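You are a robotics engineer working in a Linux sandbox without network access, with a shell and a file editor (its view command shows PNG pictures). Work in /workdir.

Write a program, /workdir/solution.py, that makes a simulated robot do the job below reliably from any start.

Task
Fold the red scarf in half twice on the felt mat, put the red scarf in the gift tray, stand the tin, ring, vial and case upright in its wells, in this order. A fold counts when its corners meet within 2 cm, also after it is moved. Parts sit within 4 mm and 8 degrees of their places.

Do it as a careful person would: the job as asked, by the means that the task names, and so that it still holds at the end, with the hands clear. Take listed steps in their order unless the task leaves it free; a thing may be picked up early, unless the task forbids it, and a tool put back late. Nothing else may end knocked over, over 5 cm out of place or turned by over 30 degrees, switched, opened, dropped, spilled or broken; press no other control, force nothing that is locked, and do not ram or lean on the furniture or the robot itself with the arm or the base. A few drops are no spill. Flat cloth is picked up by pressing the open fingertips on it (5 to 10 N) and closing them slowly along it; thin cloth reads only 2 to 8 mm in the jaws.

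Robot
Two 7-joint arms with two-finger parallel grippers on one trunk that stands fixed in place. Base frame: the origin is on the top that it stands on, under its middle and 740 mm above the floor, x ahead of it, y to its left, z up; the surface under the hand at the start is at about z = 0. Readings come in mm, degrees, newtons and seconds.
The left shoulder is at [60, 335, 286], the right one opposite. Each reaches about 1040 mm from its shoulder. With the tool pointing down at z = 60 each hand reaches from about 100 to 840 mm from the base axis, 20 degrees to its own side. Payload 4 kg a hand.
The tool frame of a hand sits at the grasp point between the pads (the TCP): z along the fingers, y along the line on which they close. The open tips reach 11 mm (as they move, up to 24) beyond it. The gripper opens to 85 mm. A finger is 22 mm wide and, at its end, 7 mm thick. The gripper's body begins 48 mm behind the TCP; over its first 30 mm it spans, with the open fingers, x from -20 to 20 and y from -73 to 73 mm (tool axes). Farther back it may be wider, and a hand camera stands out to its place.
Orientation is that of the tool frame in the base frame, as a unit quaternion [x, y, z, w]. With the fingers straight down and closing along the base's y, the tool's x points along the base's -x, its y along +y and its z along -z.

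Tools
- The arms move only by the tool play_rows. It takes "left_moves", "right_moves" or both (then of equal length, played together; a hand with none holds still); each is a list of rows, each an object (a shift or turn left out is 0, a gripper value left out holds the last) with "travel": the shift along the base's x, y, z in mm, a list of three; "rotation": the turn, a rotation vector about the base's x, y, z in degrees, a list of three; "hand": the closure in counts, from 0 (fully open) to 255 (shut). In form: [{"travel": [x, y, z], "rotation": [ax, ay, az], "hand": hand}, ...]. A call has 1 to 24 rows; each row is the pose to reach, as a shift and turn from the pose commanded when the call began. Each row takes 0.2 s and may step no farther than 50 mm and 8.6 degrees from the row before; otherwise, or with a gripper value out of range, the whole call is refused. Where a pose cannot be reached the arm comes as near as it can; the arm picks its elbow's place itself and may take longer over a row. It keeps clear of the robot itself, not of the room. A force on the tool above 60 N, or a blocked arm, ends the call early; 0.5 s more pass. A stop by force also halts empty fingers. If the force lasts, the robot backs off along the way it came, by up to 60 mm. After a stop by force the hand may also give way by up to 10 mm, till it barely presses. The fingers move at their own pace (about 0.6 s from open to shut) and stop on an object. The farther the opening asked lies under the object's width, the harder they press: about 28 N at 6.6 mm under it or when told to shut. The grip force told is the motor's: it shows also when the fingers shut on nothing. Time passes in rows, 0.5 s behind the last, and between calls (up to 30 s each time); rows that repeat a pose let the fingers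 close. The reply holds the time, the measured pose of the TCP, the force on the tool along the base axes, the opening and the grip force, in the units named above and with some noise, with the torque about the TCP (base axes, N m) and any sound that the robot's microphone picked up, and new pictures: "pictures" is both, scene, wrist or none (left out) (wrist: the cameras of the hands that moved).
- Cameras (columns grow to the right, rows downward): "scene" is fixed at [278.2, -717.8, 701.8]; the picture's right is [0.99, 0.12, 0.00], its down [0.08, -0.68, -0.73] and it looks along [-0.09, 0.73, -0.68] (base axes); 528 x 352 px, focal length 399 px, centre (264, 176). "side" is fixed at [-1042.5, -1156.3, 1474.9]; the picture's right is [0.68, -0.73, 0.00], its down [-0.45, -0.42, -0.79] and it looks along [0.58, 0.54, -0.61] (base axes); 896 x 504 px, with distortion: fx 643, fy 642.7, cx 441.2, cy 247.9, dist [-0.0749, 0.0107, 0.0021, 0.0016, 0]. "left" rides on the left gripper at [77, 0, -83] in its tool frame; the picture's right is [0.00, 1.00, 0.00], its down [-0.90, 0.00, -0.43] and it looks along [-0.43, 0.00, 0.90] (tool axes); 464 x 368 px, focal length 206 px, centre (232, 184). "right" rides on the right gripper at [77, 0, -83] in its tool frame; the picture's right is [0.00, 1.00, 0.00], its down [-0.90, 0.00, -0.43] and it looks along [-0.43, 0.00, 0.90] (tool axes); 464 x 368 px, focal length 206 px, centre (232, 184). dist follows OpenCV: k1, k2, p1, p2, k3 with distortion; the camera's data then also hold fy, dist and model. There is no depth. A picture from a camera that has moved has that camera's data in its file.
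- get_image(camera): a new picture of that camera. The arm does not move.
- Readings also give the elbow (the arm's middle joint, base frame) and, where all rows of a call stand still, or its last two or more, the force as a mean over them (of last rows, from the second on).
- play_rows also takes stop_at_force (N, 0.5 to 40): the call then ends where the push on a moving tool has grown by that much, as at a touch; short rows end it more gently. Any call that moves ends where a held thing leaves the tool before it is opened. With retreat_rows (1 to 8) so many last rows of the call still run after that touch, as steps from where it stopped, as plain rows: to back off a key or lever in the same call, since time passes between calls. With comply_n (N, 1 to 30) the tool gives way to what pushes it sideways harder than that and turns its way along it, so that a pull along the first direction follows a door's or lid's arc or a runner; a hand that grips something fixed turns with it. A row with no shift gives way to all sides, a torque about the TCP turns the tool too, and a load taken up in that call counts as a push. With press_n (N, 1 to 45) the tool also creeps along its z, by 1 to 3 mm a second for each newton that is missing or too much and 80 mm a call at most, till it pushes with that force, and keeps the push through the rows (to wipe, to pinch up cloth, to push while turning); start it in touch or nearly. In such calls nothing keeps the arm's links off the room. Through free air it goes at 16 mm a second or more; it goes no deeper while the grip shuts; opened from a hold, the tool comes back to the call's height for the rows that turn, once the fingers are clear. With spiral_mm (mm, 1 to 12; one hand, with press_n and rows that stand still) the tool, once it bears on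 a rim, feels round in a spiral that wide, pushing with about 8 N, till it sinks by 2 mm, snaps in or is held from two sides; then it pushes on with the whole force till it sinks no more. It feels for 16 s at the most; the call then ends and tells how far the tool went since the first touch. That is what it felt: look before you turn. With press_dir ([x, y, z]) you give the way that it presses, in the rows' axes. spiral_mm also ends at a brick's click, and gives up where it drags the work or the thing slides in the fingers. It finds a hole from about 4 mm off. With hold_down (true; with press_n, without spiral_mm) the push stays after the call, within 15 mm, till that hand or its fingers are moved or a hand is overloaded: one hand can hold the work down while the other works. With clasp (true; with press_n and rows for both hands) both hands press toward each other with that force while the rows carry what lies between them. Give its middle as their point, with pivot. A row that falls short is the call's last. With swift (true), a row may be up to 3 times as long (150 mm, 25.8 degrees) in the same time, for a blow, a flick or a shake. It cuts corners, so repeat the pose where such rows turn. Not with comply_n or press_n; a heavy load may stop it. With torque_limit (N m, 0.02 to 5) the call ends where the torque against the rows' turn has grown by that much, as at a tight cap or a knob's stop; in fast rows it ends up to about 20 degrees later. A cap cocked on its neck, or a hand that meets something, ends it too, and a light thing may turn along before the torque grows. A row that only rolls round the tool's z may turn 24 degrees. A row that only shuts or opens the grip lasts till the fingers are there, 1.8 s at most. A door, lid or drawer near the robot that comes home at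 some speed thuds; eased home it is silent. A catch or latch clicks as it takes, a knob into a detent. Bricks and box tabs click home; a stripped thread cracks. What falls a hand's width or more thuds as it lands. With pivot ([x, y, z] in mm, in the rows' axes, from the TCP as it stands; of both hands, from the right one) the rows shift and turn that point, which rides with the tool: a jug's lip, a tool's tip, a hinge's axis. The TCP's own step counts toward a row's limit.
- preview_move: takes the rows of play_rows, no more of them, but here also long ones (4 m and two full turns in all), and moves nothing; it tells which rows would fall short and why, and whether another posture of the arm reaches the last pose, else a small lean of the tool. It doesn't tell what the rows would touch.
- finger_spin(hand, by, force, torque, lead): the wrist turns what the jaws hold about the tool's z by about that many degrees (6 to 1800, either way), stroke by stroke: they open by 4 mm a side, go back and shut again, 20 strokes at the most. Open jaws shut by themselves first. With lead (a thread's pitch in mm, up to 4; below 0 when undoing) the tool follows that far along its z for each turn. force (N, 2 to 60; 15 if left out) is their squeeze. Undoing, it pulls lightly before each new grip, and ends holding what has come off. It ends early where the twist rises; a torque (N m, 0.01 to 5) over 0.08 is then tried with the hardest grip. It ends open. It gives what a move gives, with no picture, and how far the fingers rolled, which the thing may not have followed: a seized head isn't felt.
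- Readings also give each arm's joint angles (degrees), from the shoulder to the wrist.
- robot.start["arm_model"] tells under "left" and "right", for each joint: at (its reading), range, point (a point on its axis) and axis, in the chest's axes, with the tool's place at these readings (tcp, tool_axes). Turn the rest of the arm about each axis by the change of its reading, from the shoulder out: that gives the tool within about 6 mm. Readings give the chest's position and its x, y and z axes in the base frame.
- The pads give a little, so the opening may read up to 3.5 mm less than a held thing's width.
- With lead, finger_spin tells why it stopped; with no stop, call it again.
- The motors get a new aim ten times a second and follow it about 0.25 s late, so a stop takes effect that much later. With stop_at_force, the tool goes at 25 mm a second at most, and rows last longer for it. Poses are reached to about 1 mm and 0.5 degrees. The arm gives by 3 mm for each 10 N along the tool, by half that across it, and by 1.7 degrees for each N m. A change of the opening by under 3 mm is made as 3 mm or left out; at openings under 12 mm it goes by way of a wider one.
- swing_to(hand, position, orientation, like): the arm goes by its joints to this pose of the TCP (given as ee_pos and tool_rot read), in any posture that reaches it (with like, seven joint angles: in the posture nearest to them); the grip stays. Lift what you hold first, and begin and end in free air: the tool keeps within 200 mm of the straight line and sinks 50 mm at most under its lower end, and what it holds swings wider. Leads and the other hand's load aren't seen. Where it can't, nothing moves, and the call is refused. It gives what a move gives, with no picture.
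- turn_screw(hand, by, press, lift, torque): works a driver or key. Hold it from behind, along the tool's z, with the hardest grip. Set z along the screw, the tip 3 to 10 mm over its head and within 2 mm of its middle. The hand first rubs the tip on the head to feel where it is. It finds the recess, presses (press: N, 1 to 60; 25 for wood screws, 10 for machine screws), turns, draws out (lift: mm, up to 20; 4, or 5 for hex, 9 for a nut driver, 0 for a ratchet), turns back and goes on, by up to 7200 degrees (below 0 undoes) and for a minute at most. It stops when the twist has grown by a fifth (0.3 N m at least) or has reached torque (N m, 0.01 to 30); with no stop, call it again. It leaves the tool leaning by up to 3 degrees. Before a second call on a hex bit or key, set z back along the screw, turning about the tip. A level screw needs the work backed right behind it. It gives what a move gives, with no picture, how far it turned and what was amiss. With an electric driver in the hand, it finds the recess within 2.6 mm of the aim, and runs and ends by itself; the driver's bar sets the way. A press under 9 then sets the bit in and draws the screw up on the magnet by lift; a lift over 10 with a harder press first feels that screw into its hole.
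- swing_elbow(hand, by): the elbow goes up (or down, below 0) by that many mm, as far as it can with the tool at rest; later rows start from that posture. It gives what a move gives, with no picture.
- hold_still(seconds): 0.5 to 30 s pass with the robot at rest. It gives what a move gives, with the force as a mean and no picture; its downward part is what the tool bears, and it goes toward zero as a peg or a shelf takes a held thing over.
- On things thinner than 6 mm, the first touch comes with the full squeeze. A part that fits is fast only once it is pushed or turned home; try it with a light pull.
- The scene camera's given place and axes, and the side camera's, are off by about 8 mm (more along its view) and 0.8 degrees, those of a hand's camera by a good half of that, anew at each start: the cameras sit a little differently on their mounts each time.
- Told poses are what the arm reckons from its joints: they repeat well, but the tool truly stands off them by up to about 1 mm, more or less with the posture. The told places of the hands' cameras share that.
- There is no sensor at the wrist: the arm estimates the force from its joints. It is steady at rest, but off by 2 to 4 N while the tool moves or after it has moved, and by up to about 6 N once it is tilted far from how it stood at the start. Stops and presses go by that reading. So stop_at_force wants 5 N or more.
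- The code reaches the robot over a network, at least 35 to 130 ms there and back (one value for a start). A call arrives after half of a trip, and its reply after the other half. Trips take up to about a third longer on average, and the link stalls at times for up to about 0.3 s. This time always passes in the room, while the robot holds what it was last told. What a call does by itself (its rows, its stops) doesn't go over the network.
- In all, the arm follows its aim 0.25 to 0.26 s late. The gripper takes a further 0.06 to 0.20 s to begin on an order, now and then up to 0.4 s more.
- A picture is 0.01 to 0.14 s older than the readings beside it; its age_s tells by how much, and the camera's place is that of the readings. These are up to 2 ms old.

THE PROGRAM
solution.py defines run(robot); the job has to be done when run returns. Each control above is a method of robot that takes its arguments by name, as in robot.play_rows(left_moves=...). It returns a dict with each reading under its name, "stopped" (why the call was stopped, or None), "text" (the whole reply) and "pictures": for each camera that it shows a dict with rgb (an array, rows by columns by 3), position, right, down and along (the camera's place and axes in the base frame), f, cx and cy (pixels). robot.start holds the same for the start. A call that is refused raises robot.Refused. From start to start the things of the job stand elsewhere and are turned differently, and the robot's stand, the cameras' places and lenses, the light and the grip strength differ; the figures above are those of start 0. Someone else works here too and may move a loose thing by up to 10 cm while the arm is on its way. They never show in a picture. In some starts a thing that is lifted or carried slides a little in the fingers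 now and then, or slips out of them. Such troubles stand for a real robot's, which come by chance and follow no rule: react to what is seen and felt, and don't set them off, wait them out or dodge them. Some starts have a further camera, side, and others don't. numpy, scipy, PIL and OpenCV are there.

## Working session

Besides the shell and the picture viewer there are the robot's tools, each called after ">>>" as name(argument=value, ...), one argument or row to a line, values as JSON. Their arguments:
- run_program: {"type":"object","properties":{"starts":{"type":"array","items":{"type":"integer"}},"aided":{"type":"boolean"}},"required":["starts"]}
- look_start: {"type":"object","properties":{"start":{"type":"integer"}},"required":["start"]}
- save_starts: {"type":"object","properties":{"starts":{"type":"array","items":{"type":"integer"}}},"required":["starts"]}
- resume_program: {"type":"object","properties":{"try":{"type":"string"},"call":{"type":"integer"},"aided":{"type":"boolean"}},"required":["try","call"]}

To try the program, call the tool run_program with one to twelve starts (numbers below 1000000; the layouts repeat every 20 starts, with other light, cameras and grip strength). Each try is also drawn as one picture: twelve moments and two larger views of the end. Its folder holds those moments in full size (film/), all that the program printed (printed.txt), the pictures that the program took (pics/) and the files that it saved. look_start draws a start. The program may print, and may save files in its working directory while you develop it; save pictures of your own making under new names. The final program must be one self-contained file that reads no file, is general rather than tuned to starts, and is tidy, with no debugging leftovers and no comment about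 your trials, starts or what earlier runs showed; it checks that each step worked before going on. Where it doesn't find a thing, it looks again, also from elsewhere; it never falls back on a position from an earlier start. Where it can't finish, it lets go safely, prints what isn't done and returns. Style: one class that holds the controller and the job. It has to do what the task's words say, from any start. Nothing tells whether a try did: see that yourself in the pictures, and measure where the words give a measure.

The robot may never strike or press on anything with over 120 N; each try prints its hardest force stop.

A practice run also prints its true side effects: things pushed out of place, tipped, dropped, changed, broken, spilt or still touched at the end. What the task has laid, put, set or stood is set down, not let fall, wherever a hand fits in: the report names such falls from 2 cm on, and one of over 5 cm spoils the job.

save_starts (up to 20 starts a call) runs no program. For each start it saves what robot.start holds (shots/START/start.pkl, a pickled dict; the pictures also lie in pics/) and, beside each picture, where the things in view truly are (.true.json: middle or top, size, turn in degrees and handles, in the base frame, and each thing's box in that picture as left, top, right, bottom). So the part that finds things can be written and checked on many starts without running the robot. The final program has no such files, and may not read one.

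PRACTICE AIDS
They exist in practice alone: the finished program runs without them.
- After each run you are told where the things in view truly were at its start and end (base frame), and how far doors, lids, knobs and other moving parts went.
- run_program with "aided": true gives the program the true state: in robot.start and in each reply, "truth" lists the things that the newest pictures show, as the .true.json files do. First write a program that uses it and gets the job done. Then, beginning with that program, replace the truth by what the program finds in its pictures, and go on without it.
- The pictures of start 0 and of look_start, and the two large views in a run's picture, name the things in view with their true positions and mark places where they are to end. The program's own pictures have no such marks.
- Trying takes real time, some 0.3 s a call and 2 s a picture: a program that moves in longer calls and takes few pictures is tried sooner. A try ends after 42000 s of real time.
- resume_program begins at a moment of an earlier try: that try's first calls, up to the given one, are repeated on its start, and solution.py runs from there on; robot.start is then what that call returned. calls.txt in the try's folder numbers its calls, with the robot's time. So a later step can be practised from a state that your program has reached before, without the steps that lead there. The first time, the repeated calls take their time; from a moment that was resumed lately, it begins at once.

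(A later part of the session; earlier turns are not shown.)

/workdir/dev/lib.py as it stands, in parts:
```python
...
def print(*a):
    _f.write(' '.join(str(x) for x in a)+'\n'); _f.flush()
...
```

>>> run_program(
  starts=[0,1,3,5,7,8,10,17,20,21,23,25],
  aided=true,
)

```text
start 0: the program ran to its end; ended at 29 s after 18 calls; force stops 0; side effects: none; picture: runs/006_start0/film.png
truly, at the start (base frame, mm): red scarf middle [400.0, 353.0, 3.0], its own corners [[220.0, 533.0, 3.0], [220.0, 173.0, 3.0], [580.0, 173.0, 3.0], [580.0, 533.0, 3.0]], 100% lying open; felt mat top [460.0, 373.0, 3.0], turned 90.0 degrees; gift tray top [292.0, -37.0, 4.0], turned 90.0 degrees; hair pin tin middle [81.0, -224.0, 13.0], turned -163.0 degrees; wooden scarf ring middle [187.0, -309.0, 13.0], turned 4.0 degrees; glitter vial middle [101.0, -143.0, 21.0], turned -26.0 degrees; brooch case middle [392.0, -306.0, 15.0], turned -133.0 degrees; small wicker basket middle [504.0, -78.0, 20.0], turned -91.0 degrees; gift tray middle [292.0, -77.0, 15.0], turned -90.0 degrees; bare hair stick middle [232.0, -446.0, 22.0], turned -90.0 degrees
truly, at the end (base frame, mm): red scarf middle [416.0, 355.0, 4.0], its own corners [[274.0, 527.0, 3.0], [275.0, 184.0, 3.0], [548.0, 216.0, 3.0], [553.0, 494.0, 3.0]], 85% lying open; felt mat top [460.0, 373.0, 3.0], turned 90.0 degrees; gift tray top [292.0, -37.0, 4.0], turned 90.0 degrees; hair pin tin middle [81.0, -224.0, 13.0], turned -163.0 degrees; wooden scarf ring middle [187.0, -309.0, 13.0], turned 4.0 degrees; glitter vial middle [101.0, -143.0, 21.0], turned -26.0 degrees; brooch case middle [392.0, -306.0, 15.0], turned -133.0 degrees; small wicker basket middle [504.0, -78.0, 20.0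], turned -91.0 degrees; folded teal t-shirt middle [345.0, 768.0, 31.0], turned -89.0 degrees; folded teal t-shirt middle [355.0, 772.0, 10.0], turned -91.0 degrees; wicker basket middle [645.0, 843.0, 45.0], turned -90.0 degrees; teal t-shirt middle [648.0, 852.0, 40.0], its own corners (two of the hem, then the upper outer ends) [[569.0, 847.0, 9.0], [641.0, 856.0, 9.0], [697.0, 754.0, 9.0], [593.0, 929.0, 9.0]], the middle of its top edge [732.0, 830.0, 13.0], 20% lying open; gift tray middle [292.0, -77.0, 15.0], turned -90.0 degrees

start 1: the program ran to its end; ended at 29 s after 18 calls; force stops 0; side effects: none; picture: runs/006_start1/film.png
truly, at the start (base frame, mm): red scarf middle [400.0, 353.0, 3.0], its own corners [[220.0, 533.0, 3.0], [220.0, 173.0, 3.0], [580.0, 173.0, 3.0], [580.0, 533.0, 3.0]], 100% lying open; felt mat top [460.0, 373.0, 3.0], turned 90.0 degrees; gift tray top [292.0, -37.0, 4.0], turned 90.0 degrees; hair pin tin middle [217.0, -318.0, 13.0], turned 50.0 degrees; wooden scarf ring middle [302.0, -301.0, 13.0], turned -33.0 degrees; glitter vial middle [503.0, -315.0, 21.0], turned 85.0 degrees; brooch case middle [396.0, -309.0, 15.0], turned -169.0 degrees; small wicker basket middle [566.0, -109.0, 20.0], turned -74.0 degrees; hair stick pattern card middle [619.0, -645.0, 133.0], turned -90.0 degrees; gift tray middle [292.0, -77.0, 15.0], turned -90.0 degrees; bare hair stick middle [232.0, -446.0, 22.0], turned -90.0 degrees; bare hair stick middle [232.0, -484.0, 22.0], turned -90.0 degrees; bare hair stick middle [232.0, -522.0, 22.0], turned -90.0 degrees; stick rest middle [210.0, -485.0, 11.0], turned -90.0 degrees
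truly, at the end (base frame, mm): red scarf middle [404.0, 354.0, 3.0], its own corners [[281.0, 529.0, 3.0], [274.0, 187.0, 3.0], [544.0, 201.0, 3.0], [552.0, 506.0, 3.0]], 86% lying open; felt mat top [460.0, 373.0, 3.0], turned 90.0 degrees; gift tray top [292.0, -37.0, 4.0], turned 90.0 degrees; hair pin tin middle [217.0, -318.0, 13.0], turned 50.0 degrees; wooden scarf ring middle [302.0, -301.0, 13.0], turned -33.0 degrees; glitter vial middle [503.0, -315.0, 21.0], turned 85.0 degrees; brooch case middle [396.0, -309.0, 15.0], turned -169.0 degrees; small wicker basket middle [566.0, -109.0, 20.0], turned -74.0 degrees; folded teal t-shirt middle [345.0, 768.0, 31.0], turned -89.0 degrees; folded teal t-shirt middle [355.0, 772.0, 10.0], turned -91.0 degrees; wicker basket middle [645.0, 843.0, 45.0], turned -90.0 degrees; teal t-shirt middle [648.0, 852.0, 40.0], its own corners (two of the hem, then the upper outer ends) [[569.0, 847.0, 9.0], [641.0, 856.0, 9.0], [697.0, 754.0, 9.0], [593.0, 929.0, 9.0]], the middle of its top edge [732.0, 830.0, 13.0], 20% lying open; gift tray middle [292.0, -77.0, 15.0], turned -90.0 degrees

start 3: the program ran to its end; ended at 28 s after 18 calls; force stops 0; side effects: none; picture: runs/006_start3/film.png
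truly, at the start (base frame, mm): red scarf middle [400.0, 353.0, 3.0], its own corners [[220.0, 533.0, 3.0], [220.0, 173.0, 3.0], [580.0, 173.0, 3.0], [580.0, 533.0, 3.0]], 100% lying open; felt mat top [460.0, 373.0, 3.0], turned 90.0 degrees; gift tray top [292.0, -37.0, 4.0], turned 90.0 degrees; hair pin tin middle [21.0, -241.0, 13.0], turned 1.0 degrees; wooden scarf ring middle [322.0, -288.0, 13.0], turned 91.0 degrees; glitter vial middle [374.0, -270.0, 21.0], turned -58.0 degrees; brooch case middle [108.0, -138.0, 15.0], turned 102.0 degrees; small wicker basket middle [523.0, -125.0, 20.0], turned -90.0 degrees; gift tray middle [292.0, -77.0, 15.0], turned -90.0 degrees; bare hair stick middle [232.0, -446.0, 22.0], turned -90.0 degrees
truly, at the end (base frame, mm): red scarf middle [397.0, 352.0, 3.0], its own corners [[247.0, 530.0, 3.0], [242.0, 177.0, 3.0], [574.0, 172.0, 3.0], [575.0, 532.0, 3.0]], 94% lying open; felt mat top [460.0, 373.0, 3.0], turned 90.0 degrees; gift tray top [292.0, -37.0, 4.0], turned 90.0 degrees; hair pin tin middle [21.0, -241.0, 13.0], turned 1.0 degrees; wooden scarf ring middle [322.0, -288.0, 13.0], turned 91.0 degrees; glitter vial middle [374.0, -270.0, 21.0], turned -58.0 degrees; brooch case middle [108.0, -138.0, 15.0], turned 102.0 degrees; folded teal t-shirt middle [345.0, 768.0, 31.0], turned -89.0 degrees; folded teal t-shirt middle [355.0, 772.0, 10.0], turned -91.0 degrees; gift tray middle [292.0, -77.0, 15.0], turned -90.0 degrees; small wicker basket middle [523.0, -125.0, 20.0], turned -90.0 degrees; wicker basket middle [645.0, 843.0, 45.0], turned -90.0 degrees; teal t-shirt middle [648.0, 852.0, 40.0], its own corners (two of the hem, then the upper outer ends) [[569.0, 847.0, 9.0], [641.0,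 856.0, 9.0], [697.0, 754.0, 9.0], [593.0, 929.0, 9.0]], the middle of its top edge [732.0, 830.0, 13.0], 20% lying open

start 5: the program ran to its end; ended at 33 s after 18 calls; force stops 0; side effects: none; picture: runs/006_start5/film.png
truly, at the start (base frame, mm): red scarf middle [400.0, 353.0, 3.0], its own corners [[220.0, 533.0, 3.0], [220.0, 173.0, 3.0], [580.0, 173.0, 3.0], [580.0, 533.0, 3.0]], 100% lying open; felt mat top [460.0, 373.0, 3.0], turned 90.0 degrees; gift tray top [292.0, -37.0, 4.0], turned 90.0 degrees; hair pin tin middle [571.0, -369.0, 13.0], turned -5.0 degrees; wooden scarf ring middle [125.0, -100.0, 13.0], turned -146.0 degrees; glitter vial middle [258.0, -361.0, 21.0], turned -35.0 degrees; brooch case middle [419.0, -350.0, 15.0], turned 14.0 degrees; small wicker basket middle [527.0, -110.0, 20.0], turned -92.0 degrees; gift tray middle [292.0, -77.0, 15.0], turned -90.0 degrees; bare hair stick middle [232.0, -446.0, 22.0], turned -90.0 degrees; bare hair stick middle [232.0, -484.0, 22.0], turned -90.0 degrees
truly, at the end (base frame, mm): red scarf middle [400.0, 361.0, 4.0], its own corners [[269.0, 542.0, 3.0], [250.0, 188.0, 6.0], [545.0, 203.0, 7.0], [542.0, 513.0, 3.0]], 86% lying open; felt mat top [460.0, 373.0, 3.0], turned 90.0 degrees; gift tray top [292.0, -37.0, 4.0], turned 90.0 degrees; hair pin tin middle [571.0, -369.0, 13.0], turned -5.0 degrees; wooden scarf ring middle [125.0, -100.0, 13.0], turned -146.0 degrees; glitter vial middle [258.0, -361.0, 21.0], turned -35.0 degrees; brooch case middle [419.0, -350.0, 15.0], turned 14.0 degrees; small wicker basket middle [527.0, -110.0, 20.0], turned -92.0 degrees; folded teal t-shirt middle [345.0, 768.0, 31.0], turned -89.0 degrees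; folded teal t-shirt middle [355.0, 772.0, 10.0], turned -91.0 degrees; wicker basket middle [645.0, 843.0, 45.0], turned -90.0 degrees; teal t-shirt middle [648.0, 852.0, 40.0], its own corners (two of the hem, then the upper outer ends) [[569.0, 847.0, 9.0], [641.0, 856.0, 9.0], [697.0, 754.0, 9.0], [593.0, 929.0, 9.0]], the middle of its top edge [732.0, 830.0, 13.0], 20% lying open; gift tray middle [292.0, -77.0, 15.0], turned -90.0 degrees

start 7: the program ran to its end; ended at 25 s after 18 calls; force stops 0; side effects: none; picture: runs/006_start7/film.png
truly, at the start (base frame, mm): red scarf middle [400.0, 353.0, 3.0], its own corners [[220.0, 533.0, 3.0], [220.0, 173.0, 3.0], [580.0, 173.0, 3.0], [580.0, 533.0, 3.0]], 100% lying open; felt mat top [460.0, 373.0, 3.0], turned 90.0 degrees; gift tray top [292.0, -37.0, 4.0], turned 90.0 degrees; hair pin tin middle [210.0, -329.0, 13.0], turned -32.0 degrees; wooden scarf ring middle [321.0, -326.0, 13.0], turned -25.0 degrees; glitter vial middle [134.0, -225.0, 21.0], turned 160.0 degrees; brooch case middle [548.0, -322.0, 15.0], turned -35.0 degrees; small wicker basket middle [529.0, -102.0, 20.0], turned -93.0 degrees; gift tray middle [292.0, -77.0, 15.0], turned -90.0 degrees
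truly, at the end (base frame, mm): red scarf middle [400.0, 353.0, 3.0], its own corners [[220.0, 533.0, 3.0], [220.0, 173.0, 3.0], [580.0, 173.0, 3.0], [580.0, 533.0, 3.0]], 100% lying open; felt mat top [460.0, 373.0, 3.0], turned 90.0 degrees; gift tray top [292.0, -37.0, 4.0], turned 90.0 degrees; hair pin tin middle [210.0, -329.0, 13.0], turned -32.0 degrees; wooden scarf ring middle [321.0, -326.0, 13.0], turned -25.0 degrees; glitter vial middle [134.0, -225.0, 21.0], turned 160.0 degrees; brooch case middle [548.0, -322.0, 15.0], turned -35.0 degrees; folded teal t-shirt middle [345.0, 768.0, 31.0], turned -89.0 degrees; folded teal t-shirt middle [355.0, 772.0, 10.0], turned -91.0 degrees; gift tray middle [292.0, -77.0, 15.0], turned -90.0 degrees; small wicker basket middle [529.0, -102.0, 20.0], turned -93.0 degrees

start 8: the program ran to its end; ended at 28 s after 18 calls; force stops 0; side effects: none; picture: runs/006_start8/film.png
truly, at the start (base frame, mm): red scarf middle [400.0, 353.0, 3.0], its own corners [[220.0, 533.0, 3.0], [220.0, 173.0, 3.0], [580.0, 173.0, 3.0], [580.0, 533.0, 3.0]], 100% lying open; felt mat top [460.0, 373.0, 3.0], turned 90.0 degrees; gift tray top [292.0, -37.0, 4.0], turned 90.0 degrees; hair pin tin middle [267.0, -333.0, 13.0], turned -120.0 degrees; wooden scarf ring middle [85.0, -215.0, 13.0], turned -64.0 degrees; glitter vial middle [419.0, -371.0, 21.0], turned 118.0 degrees; brooch case middle [506.0, -316.0, 15.0], turned 105.0 degrees; small wicker basket middle [502.0, -87.0, 20.0], turned -92.0 degrees; gift tray middle [292.0, -77.0, 15.0], turned -90.0 degrees; bare hair stick middle [232.0, -446.0, 22.0], turned -90.0 degrees; bare hair stick middle [232.0, -484.0, 22.0], turned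 -90.0 degrees; stick rest middle [210.0, -485.0, 11.0], turned -90.0 degrees; bare hair stick middle [232.0, -522.0, 22.0], turned -90.0 degrees; hair stick pattern card middle [619.0, -645.0, 133.0], turned -90.0 degrees
truly, at the end (base frame, mm): red scarf middle [416.0, 362.0, 3.0], its own corners [[247.0, 550.0, 3.0], [229.0, 190.0, 3.0], [571.0, 191.0, 3.0], [577.0, 515.0, 3.0]], 98% lying open; felt mat top [460.0, 373.0, 3.0], turned 90.0 degrees; gift tray top [292.0, -37.0, 4.0], turned 90.0 degrees; hair pin tin middle [267.0, -333.0, 13.0], turned -120.0 degrees; wooden scarf ring middle [85.0, -215.0, 13.0], turned -64.0 degrees; glitter vial middle [419.0, -371.0, 21.0], turned 118.0 degrees; brooch case middle [506.0, -316.0, 15.0], turned 105.0 degrees; small wicker basket middle [502.0, -87.0, 20.0], turned -92.0 degrees; wicker basket middle [645.0, 843.0, 45.0], turned -90.0 degrees; folded teal t-shirt middle [345.0, 768.0, 31.0], turned -89.0 degrees; folded teal t-shirt middle [355.0, 772.0, 10.0], turned -91.0 degrees; teal t-shirt middle [648.0, 852.0, 40.0], its own corners (two of the hem, then the upper outer ends) [[569.0, 847.0, 9.0], [641.0, 856.0, 9.0], [697.0, 754.0, 9.0], [593.0, 929.0, 9.0]], the middle of its top edge [732.0, 830.0, 13.0], 20% lying open; gift tray middle [292.0, -77.0, 15.0], turned -90.0 degrees

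start 10: the program ran to its end; ended at 30 s after 18 calls; force stops 0; side effects: none; picture: runs/006_start10/film.png
truly, at the start (base frame, mm): red scarf middle [400.0, 353.0, 3.0], its own corners [[220.0, 533.0, 3.0], [220.0, 173.0, 3.0], [580.0, 173.0, 3.0], [580.0, 533.0, 3.0]], 100% lying open; felt mat top [460.0, 373.0, 3.0], turned 90.0 degrees; gift tray top [292.0, -37.0, 4.0], turned 90.0 degrees; hair pin tin middle [593.0, -300.0, 13.0], turned 20.0 degrees; wooden scarf ring middle [355.0, -286.0, 13.0], turned 100.0 degrees; glitter vial middle [115.0, -228.0, 21.0], turned -153.0 degrees; brooch case middle [450.0, -291.0, 15.0], turned 18.0 degrees; small wicker basket middle [512.0, -85.0, 20.0], turned -89.0 degrees; gift tray middle [292.0, -77.0, 15.0], turned -90.0 degrees; bare hair stick middle [232.0, -446.0, 22.0], turned -90.0 degrees
truly, at the end (base frame, mm): red scarf middle [350.0, 356.0, 4.0], its own corners [[215.0, 505.0, 3.0], [224.0, 182.0, 3.0], [528.0, 182.0, 3.0], [514.0, 542.0, 3.0]], 85% lying open; felt mat top [460.0, 373.0, 3.0], turned 90.0 degrees; gift tray top [292.0, -37.0, 4.0], turned 90.0 degrees; hair pin tin middle [593.0, -300.0, 13.0], turned 20.0 degrees; wooden scarf ring middle [355.0, -286.0, 13.0], turned 100.0 degrees; glitter vial middle [115.0, -228.0, 21.0], turned -153.0 degrees; brooch case middle [450.0, -291.0, 15.0], turned 18.0 degrees; folded teal t-shirt middle [345.0, 768.0, 31.0], turned -89.0 degrees; folded teal t-shirt middle [355.0, 772.0, 10.0], turned -91.0 degrees; gift tray middle [292.0, -77.0, 15.0], turned -90.0 degrees; small wicker basket middle [512.0, -85.0, 20.0], turned -89.0 degrees

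start 17: the program ran to its end; ended at 30 s after 18 calls; force stops 0; side effects: none; picture: runs/006_start17/film.png
truly, at the start (base frame, mm): red scarf middle [400.0, 353.0, 3.0], its own corners [[220.0, 533.0, 3.0], [220.0, 173.0, 3.0], [580.0, 173.0, 3.0], [580.0, 533.0, 3.0]], 100% lying open; felt mat top [460.0, 373.0, 3.0], turned 90.0 degrees; gift tray top [292.0, -38.0, 4.0], turned 90.0 degrees; hair pin tin middle [338.0, -333.0, 13.0], turned 129.0 degrees; wooden scarf ring middle [109.0, -187.0, 13.0], turned 130.0 degrees; glitter vial middle [527.0, -282.0, 21.0], turned -107.0 degrees; brooch case middle [194.0, -327.0, 15.0], turned -143.0 degrees; small wicker basket middle [516.0, -85.0, 20.0], turned -87.0 degrees; gift tray middle [292.0, -78.0, 15.0], turned -90.0 degrees; bare hair stick middle [232.0, -447.0, 22.0], turned -90.0 degrees; bare hair stick middle [232.0, -485.0, 22.0], turned -90.0 degrees; stick rest middle [210.0, -485.0, 11.0], turned -90.0 degrees; bare hair stick middle [232.0, -523.0, 22.0], turned -90.0 degrees; hair stick pattern card middle [619.0, -645.0, 133.0], turned -90.0 degrees
truly, at the end (base frame, mm): red scarf middle [395.0, 355.0, 3.0], its own corners [[247.0, 526.0, 4.0], [245.0, 182.0, 6.0], [576.0, 178.0, 3.0], [569.0, 538.0, 3.0]], 96% lying open; felt mat top [460.0, 373.0, 3.0], turned 90.0 degrees; gift tray top [292.0, -38.0, 4.0], turned 90.0 degrees; hair pin tin middle [338.0, -333.0, 13.0], turned 129.0 degrees; wooden scarf ring middle [109.0, -187.0, 13.0], turned 130.0 degrees; glitter vial middle [527.0, -282.0, 21.0], turned -107.0 degrees; brooch case middle [194.0, -327.0, 15.0], turned -143.0 degrees; folded teal t-shirt middle [345.0, 768.0, 31.0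], turned -89.0 degrees; folded teal t-shirt middle [355.0, 772.0, 10.0], turned -91.0 degrees; small wicker basket middle [516.0, -85.0, 20.0], turned -87.0 degrees; gift tray middle [292.0, -78.0, 15.0], turned -90.0 degrees; wicker basket middle [645.0, 842.0, 45.0], turned -90.0 degrees; teal t-shirt middle [648.0, 852.0, 40.0], its own corners (two of the hem, then the upper outer ends) [[569.0, 847.0, 9.0], [641.0, 856.0, 9.0], [697.0, 753.0, 9.0], [593.0, 929.0, 9.0]], the middle of its top edge [732.0, 829.0, 13.0], 20% lying open

start 20: the program ran to its end; ended at 25 s after 18 calls; force stops 0; side effects: none; picture: runs/006_start20/film.png
truly, at the start (base frame, mm): red scarf middle [400.0, 353.0, 3.0], its own corners [[220.0, 533.0, 3.0], [220.0, 173.0, 3.0], [580.0, 173.0, 3.0], [580.0, 533.0, 3.0]], 100% lying open; felt mat top [460.0, 373.0, 3.0], turned 90.0 degrees; gift tray top [292.0, -38.0, 4.0], turned 90.0 degrees; hair pin tin middle [81.0, -224.0, 13.0], turned -163.0 degrees; wooden scarf ring middle [187.0, -309.0, 13.0], turned 4.0 degrees; glitter vial middle [101.0, -143.0, 21.0], turned -26.0 degrees; brooch case middle [392.0, -306.0, 15.0], turned -133.0 degrees; small wicker basket middle [504.0, -79.0, 20.0], turned -91.0 degrees; gift tray middle [292.0, -78.0, 15.0], turned -90.0 degrees; hair stick pattern card middle [619.0, -645.0, 133.0], turned -90.0 degrees; bare hair stick middle [232.0, -447.0, 22.0], turned -90.0 degrees; bare hair stick middle [232.0, -485.0, 22.0], turned -90.0 degrees
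truly, at the end (base frame, mm): red scarf middle [344.0, 351.0, 4.0], its own corners [[215.0, 522.0, 6.0], [198.0, 196.0, 3.0], [501.0, 155.0, 3.0], [533.0, 514.0, 3.0]], 88% lying open; felt mat top [460.0, 373.0, 3.0], turned 90.0 degrees; gift tray top [292.0, -38.0, 4.0], turned 90.0 degrees; hair pin tin middle [81.0, -224.0, 13.0], turned -163.0 degrees; wooden scarf ring middle [187.0, -309.0, 13.0], turned 4.0 degrees; glitter vial middle [101.0, -143.0, 21.0], turned -26.0 degrees; brooch case middle [392.0, -306.0, 15.0], turned -133.0 degrees; folded teal t-shirt middle [345.0, 768.0, 31.0], turned -89.0 degrees; folded teal t-shirt middle [355.0, 772.0, 10.0], turned -91.0 degrees; gift tray middle [292.0, -78.0, 15.0], turned -90.0 degrees; small wicker basket middle [504.0, -79.0, 20.0], turned -91.0 degrees

start 21: the program ran to its end; ended at 25 s after 18 calls; force stops 0; side effects: none; picture: runs/006_start21/film.png
truly, at the start (base frame, mm): red scarf middle [400.0, 353.0, 3.0], its own corners [[220.0, 533.0, 3.0], [220.0, 173.0, 3.0], [580.0, 173.0, 3.0], [580.0, 533.0, 3.0]], 100% lying open; felt mat top [460.0, 373.0, 3.0], turned 90.0 degrees; gift tray top [292.0, -37.0, 4.0], turned 90.0 degrees; hair pin tin middle [217.0, -318.0, 13.0], turned 50.0 degrees; wooden scarf ring middle [302.0, -301.0, 13.0], turned -33.0 degrees; glitter vial middle [503.0, -315.0, 21.0], turned 85.0 degrees; brooch case middle [396.0, -309.0, 15.0], turned -169.0 degrees; small wicker basket middle [566.0, -109.0, 20.0], turned -74.0 degrees; gift tray middle [292.0, -77.0, 15.0], turned -90.0 degrees; bare hair stick middle [232.0, -446.0, 22.0], turned -90.0 degrees; bare hair stick middle [232.0, -484.0, 22.0], turned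 -90.0 degrees
truly, at the end (base frame, mm): red scarf middle [395.0, 353.0, 3.0], its own corners [[244.0, 528.0, 3.0], [242.0, 176.0, 3.0], [573.0, 173.0, 3.0], [572.0, 533.0, 3.0]], 96% lying open; felt mat top [460.0, 373.0, 3.0], turned 90.0 degrees; gift tray top [292.0, -37.0, 4.0], turned 90.0 degrees; hair pin tin middle [217.0, -318.0, 13.0], turned 50.0 degrees; wooden scarf ring middle [302.0, -301.0, 13.0], turned -33.0 degrees; glitter vial middle [503.0, -315.0, 21.0], turned 85.0 degrees; brooch case middle [396.0, -309.0, 15.0], turned -169.0 degrees; folded teal t-shirt middle [345.0, 768.0, 31.0], turned -89.0 degrees; folded teal t-shirt middle [355.0, 772.0, 10.0], turned -91.0 degrees; gift tray middle [292.0, -77.0, 15.0], turned -90.0 degrees; small wicker basket middle [566.0, -109.0, 20.0], turned -74.0 degrees; wicker basket middle [645.0, 843.0, 45.0], turned -90.0 degrees; teal t-shirt middle [648.0, 852.0, 40.0], its own corners (two of the hem, then the upper outer ends) [[569.0, 847.0, 9.0], [641.0, 856.0, 9.0], [697.0, 754.0, 9.0], [593.0, 929.0, 9.0]], the middle of its top edge [732.0, 830.0, 13.0], 20% lying open

start 23: the program ran to its end; ended at 30 s after 18 calls; force stops 0; side effects: none; picture: runs/006_start23/film.png
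truly, at the start (base frame, mm): red scarf middle [400.0, 353.0, 3.0], its own corners [[220.0, 533.0, 3.0], [220.0, 173.0, 3.0], [580.0, 173.0, 3.0], [580.0, 533.0, 3.0]], 100% lying open; felt mat top [460.0, 373.0, 3.0], turned 90.0 degrees; gift tray top [292.0, -38.0, 4.0], turned 90.0 degrees; hair pin tin middle [21.0, -241.0, 13.0], turned 1.0 degrees; wooden scarf ring middle [322.0, -288.0, 13.0], turned 91.0 degrees; glitter vial middle [374.0, -270.0, 21.0], turned -58.0 degrees; brooch case middle [108.0, -138.0, 15.0], turned 102.0 degrees; small wicker basket middle [523.0, -125.0, 20.0], turned -90.0 degrees; gift tray middle [292.0, -78.0, 15.0], turned -90.0 degrees; bare hair stick middle [232.0, -447.0, 22.0], turned -90.0 degrees
truly, at the end (base frame, mm): red scarf middle [366.0, 341.0, 3.0], its own corners [[224.0, 505.0, 4.0], [218.0, 179.0, 3.0], [537.0, 157.0, 3.0], [546.0, 517.0, 3.0]], 93% lying open; felt mat top [460.0, 373.0, 3.0], turned 90.0 degrees; gift tray top [292.0, -38.0, 4.0], turned 90.0 degrees; hair pin tin middle [21.0, -241.0, 13.0], turned 1.0 degrees; wooden scarf ring middle [322.0, -288.0, 13.0], turned 91.0 degrees; glitter vial middle [374.0, -270.0, 21.0], turned -58.0 degrees; brooch case middle [108.0, -138.0, 15.0], turned 102.0 degrees; folded teal t-shirt middle [345.0, 768.0, 31.0], turned -89.0 degrees; folded teal t-shirt middle [355.0, 772.0, 10.0], turned -91.0 degrees; gift tray middle [292.0, -78.0, 15.0], turned -90.0 degrees; small wicker basket middle [523.0, -125.0, 20.0], turned -90.0 degrees

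start 25: the program ran to its end; ended at 31 s after 18 calls; force stops 0; side effects: none; picture: runs/006_start25/film.png
truly, at the start (base frame, mm): red scarf middle [400.0, 353.0, 3.0], its own corners [[220.0, 533.0, 3.0], [220.0, 173.0, 3.0], [580.0, 173.0, 3.0], [580.0, 533.0, 3.0]], 100% lying open; felt mat top [460.0, 373.0, 3.0], turned 90.0 degrees; gift tray top [292.0, -37.0, 4.0], turned 90.0 degrees; hair pin tin middle [571.0, -369.0, 13.0], turned -5.0 degrees; wooden scarf ring middle [125.0, -100.0, 13.0], turned -146.0 degrees; glitter vial middle [258.0, -361.0, 21.0], turned -35.0 degrees; brooch case middle [419.0, -350.0, 15.0], turned 14.0 degrees; small wicker basket middle [527.0, -110.0, 20.0], turned -92.0 degrees; gift tray middle [292.0, -77.0, 15.0], turned -90.0 degrees; bare hair stick middle [232.0, -446.0, 22.0], turned -90.0 degrees
truly, at the end (base frame, mm): red scarf middle [410.0, 358.0, 3.0], its own corners [[268.0, 522.0, 3.0], [255.0, 190.0, 3.0], [551.0, 205.0, 3.0], [558.0, 500.0, 4.0]], 88% lying open; felt mat top [460.0, 373.0, 3.0], turned 90.0 degrees; gift tray top [292.0, -37.0, 4.0], turned 90.0 degrees; hair pin tin middle [571.0, -369.0, 13.0], turned -5.0 degrees; wooden scarf ring middle [125.0, -100.0, 13.0], turned -146.0 degrees; glitter vial middle [258.0, -361.0, 21.0], turned -35.0 degrees; brooch case middle [419.0, -350.0, 15.0], turned 14.0 degrees; small wicker basket middle [527.0, -110.0, 20.0], turned -92.0 degrees; folded teal t-shirt middle [345.0, 768.0, 31.0], turned -89.0 degrees; folded teal t-shirt middle [355.0, 772.0, 10.0], turned -91.0 degrees; wicker basket middle [645.0, 843.0, 45.0], turned -90.0 degrees; teal t-shirt middle [648.0, 852.0, 40.0], its own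 corners (two of the hem, then the upper outer ends) [[569.0, 847.0, 9.0], [641.0, 856.0, 9.0], [697.0, 754.0, 9.0], [593.0, 929.0, 9.0]], the middle of its top edge [732.0, 830.0, 13.0], 20% lying open; gift tray middle [292.0, -77.0, 15.0], turned -90.0 degrees
```

```bash
cd /workdir; python3 - <<'E'
import re,glob,json
out=[]
for f in glob.glob('runs/006_start*/log.txt'):
    for k,blk in enumerate(open(f).read().split('== test')[1:]):
        L=blk.split('\n'); g=lambda t:[l for l in L if ' '+t+']' in l][0]
        S=lambda l:json.loads(re.search(r' S(\S+)',l).group(1)); top=lambda l:re.search(r'top(\d+)',l).group(1)
        idx=(0,1) if k==0 else (3,2)
        zs=re.findall(r'[lr]\[\S+,(\d+)\]',g('shut'))
        out.append(f"{L[0]:16s} s{f.split('start')[1][:-8]:3s} k{k} z{zs} w{re.findall(r' w(\S+)',g('shut'))} top{top(g('shut'))} lift w{re.findall(r' w(\S+)',g('lift'))} cz{[S(g('lift'))[i][2] for i in idx]} top{top(g('lift'))} after top{top(g('up'))} {'REACH' if 'reach' in blk else ''}".replace("'",''))
print('\n'.join(sorted(out)))
E
```

```text
 C 35 5 12 18    s17  k0 z[28, 28] w[0.0, 0.0] top16 lift w[0.0, 0.0] cz[4, 6] top9 after top9 
 C 35 5 12 18    s3   k1 z[32, 40] w[0.0, 0.0] top3 lift w[0.0, 0.0] cz[3, 3] top3 after top3 REACH
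 C 35 5 12 3     s21  k0 z[28, 27] w[0.0, 0.0] top3 lift w[0.0, 0.0] cz[3, 3] top3 after top3 
 C 35 5 12 3     s7   k1 z[84, 112] w[0.0, 0.0] top3 lift w[0.0, 0.0] cz[3, 3] top3 after top3 REACH
 C 45 -8 12 7    s21  k1 z[44, 63] w[0.0, 0.0] top3 lift w[0.0, 0.0] cz[3, 3] top3 after top3 REACH
 C 45 -8 12 7    s3   k0 z[28, 28] w[0.0, 0.0] top3 lift w[0.0, 0.0] cz[3, 3] top3 after top3 
 C 45 5 12 7     s0   k0 z[28, 28] w[0.0, 0.0] top4 lift w[0.0, 0.0] cz[3, 3] top4 after top4 
 C 45 5 12 7     s17  k1 z[44, 65] w[0.0, 0.0] top9 lift w[0.0, 0.0] cz[3, 3] top9 after top9 REACH
 C 45 5 30 7     s10  k1 z[60, 53] w[0.0, 0.0] top22 lift w[0.0, 0.0] cz[3, 3] top22 after top22 REACH
 C 45 5 30 7     s25  k0 z[28, 27] w[0.0, 0.0] top10 lift w[0.0, 0.0] cz[3, 3] top10 after top10 
 C 60 -8 12 7    s23  k1 z[50, 77] w[0.0, 0.0] top10 lift w[0.0, 0.0] cz[3, 3] top10 after top10 REACH
 C 60 -8 12 7    s5   k0 z[28, 28] w[1.5, 1.5] top18 lift w[1.5, 1.5] cz[40, 35] top60 after top18 
 C 60 5 12 7     s1   k0 z[28, 27] w[0.0, 0.0] top3 lift w[0.0, 0.0] cz[3, 3] top3 after top3 
 C 60 5 12 7     s20  k1 z[41, 63] w[0.0, 0.0] top15 lift w[0.0, 0.0] cz[3, 3] top15 after top15 REACH
 D 35 5 0 18     s20  k0 z[28, 28] w[1.6, 1.6] top23 lift w[1.6, 1.6] cz[18, 3] top26 after top15 REACH
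 D 35 5 0 18     s5   k1 z[27, 28] w[1.5, 0.0] top18 lift w[1.5, 0.0] cz[40, 7] top50 after top18 
 D 35 5 0 3      s23  k0 z[28, 28] w[1.1, 1.9] top9 lift w[0.8, 1.9] cz[4, 3] top9 after top10 REACH
 D 35 5 0 3      s8   k1 z[28, 29] w[1.6, 0.0] top14 lift w[1.6, 0.0] cz[48, 3] top58 after top15 REACH
 D 50 5 0 7      s25  k1 z[28, 27] w[1.6, 0.0] top19 lift w[1.6, 0.0] cz[46, 3] top59 after top19 REACH
 D 50 5 0 7      s7   k0 z[39, 54] w[0.0, 0.0] top3 lift w[0.0, 0.0] cz[3, 3] top3 after top3 REACH
 D 55 -15 0 7    s1   k1 z[28, 27] w[0.0, 0.0] top3 lift w[0.0, 0.0] cz[3, 3] top3 after top3 REACH
 D 55 -15 0 7    s10  k0 z[28, 28] w[4.0, 1.6] top19 lift w[1.6, 1.6] cz[18, 3] top46 after top22 REACH
 D 65 5 0 7      s0   k1 z[27, 28] w[1.6, 1.6] top20 lift w[1.6, 1.6] cz[40, 42] top60 after top23 REACH
 D 65 5 0 7      s8   k0 z[55, 64] w[0.0, 0.0] top3 lift w[0.0, 0.0] cz[3, 3] top3 after top3 REACH
```

```bash
cd /workdir; ls; cat dev/lib.py; cat solution.py
```

```text
dev
pics
runs
sheet.py
shots
solution.py
start0
tbl.py
import os, time, numpy as np
_f=open('log.txt','w')
def print(*a):
    _f.write(' '.join(str(x) for x in a)+'\n'); _f.flush()
START=int(os.getcwd().split('start')[-1].split('_')[0])
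from scipy.spatial.transform import Rotation as R
H=('left','right')
DOWN=R.from_quat([0,1,0,0])
def rot(yaw=0,tilt=(0,0,0)):
    return R.from_rotvec(np.radians(tilt))*R.from_euler('z',yaw,degrees=True)*DOWN
def cnt(w): return int(round(np.clip(255*(1-w/85.),0,255)))
class Bot:
    def __init__(s,robot):
        s.r=robot; s.o=robot.start; s.n=0
    def pos(s,h): return np.array(s.o[h+'_ee_pos'],float)
    def ori(s,h): return R.from_quat(s.o[h+'_tool_rot'])
    def call(s,name,tag='',**k):
        t=time.time(); o=getattr(s.r,name)(**k); s.n+=1
        if 'left_ee_pos' in o: s.o=o
        line=f"[{s.n} {tag or name}] r{time.time()-t:.0f} t={o.get('clock')}"
        if 'left_ee_pos' in o:
            for h in H:
                if h+'_moves' in k or k.get('hand')==h: line+=f" {h[0]}{[round(v) for v in o[h+'_ee_pos']]} F{[round(v) for v in o[h+'_contact_force']]} w{o[h+'_width']} g{o[h+'_grip_force']:.0f}".replace(', ',',')
        for x in o.get('truth',[]) or []:
            if x['name']=='red scarf':
                s.scarf=x; line+=f" S{[[round(v) for v in c] for c in x['own_corners']]} top{x['top_z']:.0f} op{x['lies_open']}".replace(', ',',')
        extra=[l for l in o['text'].split('\n') if not l.startswith(('clock','left_','right_','chest','left joints allow','right joints allow'))]
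        print(line,*extra)
        return o
    def path(s,paths,grip=None,tag='',**k):
        """paths: hand -> list of (pos, rot or None)"""
        n=len(next(iter(paths.values())))
        for a in range(0,n,24):
            kw={}
            for h,pp in paths.items():
                p0,r0=s.pos(h),s.ori(h); rows=[]
                for p,r in pp[a:a+24]:
                    row={'travel':(np.array(p)-p0).tolist()}
                    if r is not None: row['rotation']=np.degrees((r*r0.inv()).as_rotvec()).tolist()
                    if grip is not None: row['hand']=grip[h] if isinstance(grip,dict) else grip
                    rows.append(row)
                kw[h+'_moves']=rows
            kk=dict(k)
            if a+24<n: kk.pop('pictures',None)
            o=s.call('play_rows',tag,**kw,**kk)
            if o['stopped']: break
        return o
    def go(s,tg,grip=None,step=45,tag='',**k):
        tg={h:(v if isinstance(v,tuple) else (v,None)) for h,v in tg.items()}
        n=1
        for h,(p,r) in tg.items():
            n=max(n,int(np.ceil(np.linalg.norm(np.array(p)-s.pos(h))/step)))
            if r is not None: n=max(n,int(np.ceil(np.degrees((r*s.ori(h).inv()).magnitude())/8)))
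        paths={}
        for h,(p,r) in tg.items():
            p0,r0=s.pos(h),s.ori(h)
            paths[h]=[(p0+(np.array(p)-p0)*(i+1)/n, None if r is None else R.from_rotvec((r*r0.inv()).as_rotvec()*(i+1)/n)*r0) for i in range(n)]
        return s.path(paths,grip,tag,**k)
    def up(s,hands,d,**k): return s.go({h:s.pos(h)+np.array(d) for h in hands},**k)
    def rows(s,rows,tag='',**k):
        return s.call('play_rows',tag,**{h+'_moves':v for h,v in rows.items()},**k)

    def save(s,name,cam):
        import pickle; from PIL import Image
        p=s.o['pictures'][cam]; Image.fromarray(np.asarray(p['rgb'],np.uint8)).save(f'{name}_{cam}.png')
        pickle.dump({**p,'ee':s.o.get(cam+'_ee_pos'),'rot':s.o.get(cam+'_tool_rot')},open(f'{name}_{cam}.pkl','wb'))
def tipz(w): return 24-13*(w/85)**2

def pinch(b,spec,force=7,pictures='none',tag=''):
    """spec: hand -> (corner xy, inward unit xy, d, g, keep, yaw); keep=1 holds the inner finger still"""
    P={};W={}
    for h,(c,u,d,g,keep,yaw) in spec.items():
        W[h]=d+g; P[h]=np.r_[np.array(c[:2])+np.array(u)*(d-g)/2,0]
    b.go({h:(P[h]+[0,0,60],rot(spec[h][5])) for h in spec},grip={h:cnt(W[h]) for h in spec},tag='over')
    b.go({h:P[h]+[0,0,tipz(W[h])+5] for h in spec},tag='down')
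    b.rows({h:[{}]*2 for h in spec},press_n=force,tag='press')
    n=max(2,int((min(W.values())-6)/4.5))
    rows={}
    for h,(c,u,d,g,keep,yaw) in spec.items():
        rows[h]=[{'hand':cnt(W[h]+(6-W[h])*(i+1)/n),'travel':(np.r_[u,0]*keep*(W[h]-6)/2*(i+1)/n).tolist()} for i in range(n)]
    b.rows(rows,press_n=force,tag='close')
    return b.rows({h:[{'hand':255}] for h in spec},tag='shut'+tag,pictures=pictures)
import sys; sys.path.insert(0,'/workdir/dev')
from lib import *
T=[('C',45,5,12,7),('C',60,5,12,7),('C',45,-8,12,7),('C',60,-8,12,7),('D',50,5,0,7),('D',65,5,0,7),('D',55,-15,0,7),('C',35,5,12,18),('D',35,5,0,18),('C',35,5,12,3),('D',35,5,0,3),('C',45,5,30,7)]
S=[0,1,3,5,7,8,10,17,20,21,23,25]
def run(robot):
    b=Bot(robot); b.scarf=[x for x in robot.start['truth'] if x['name']=='red scarf'][0]
    q=0.5**.5; i=S.index(START)
    for k,(kind,d,g,dv,F) in enumerate([T[i],T[(i+5)%12]]):
        C=np.array(b.scarf['own_corners'])[:,:2]
        sx=1 if k==0 else -1
        cl,cr=(C[0],C[1]) if k==0 else (C[3],C[2])
        if kind=='D': spec={'left':(cl,(sx*q,-q),d,g,1,45 if k==0 else 135),'right':(cr,(sx*q,q),d,g,1,135 if k==0 else 45)}
        else: spec={'left':(cl-[0,dv],(sx,0),d,g,1,90),'right':(cr+[0,dv],(sx,0),d,g,1,90)}
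        print('== test',kind,d,g,dv,F)
        pinch(b,spec,force=F,pictures='wrist')
        for h in H: b.save(f'{k}a',h)
        p={h:b.pos(h) for h in H}
        b.go({h:p[h]+[sx*5,0,45] for h in H},step=25,tag='lift')
        b.go({h:p[h]+[-sx*15,0,4] for h in H},step=25,tag='lower')
        b.rows({h:[{'hand':cnt(30)}] for h in H},tag='open')
        b.up(H,[0,0,70],tag='up',pictures='wrist')
        for h in H: b.save(f'{k}b',h)
```

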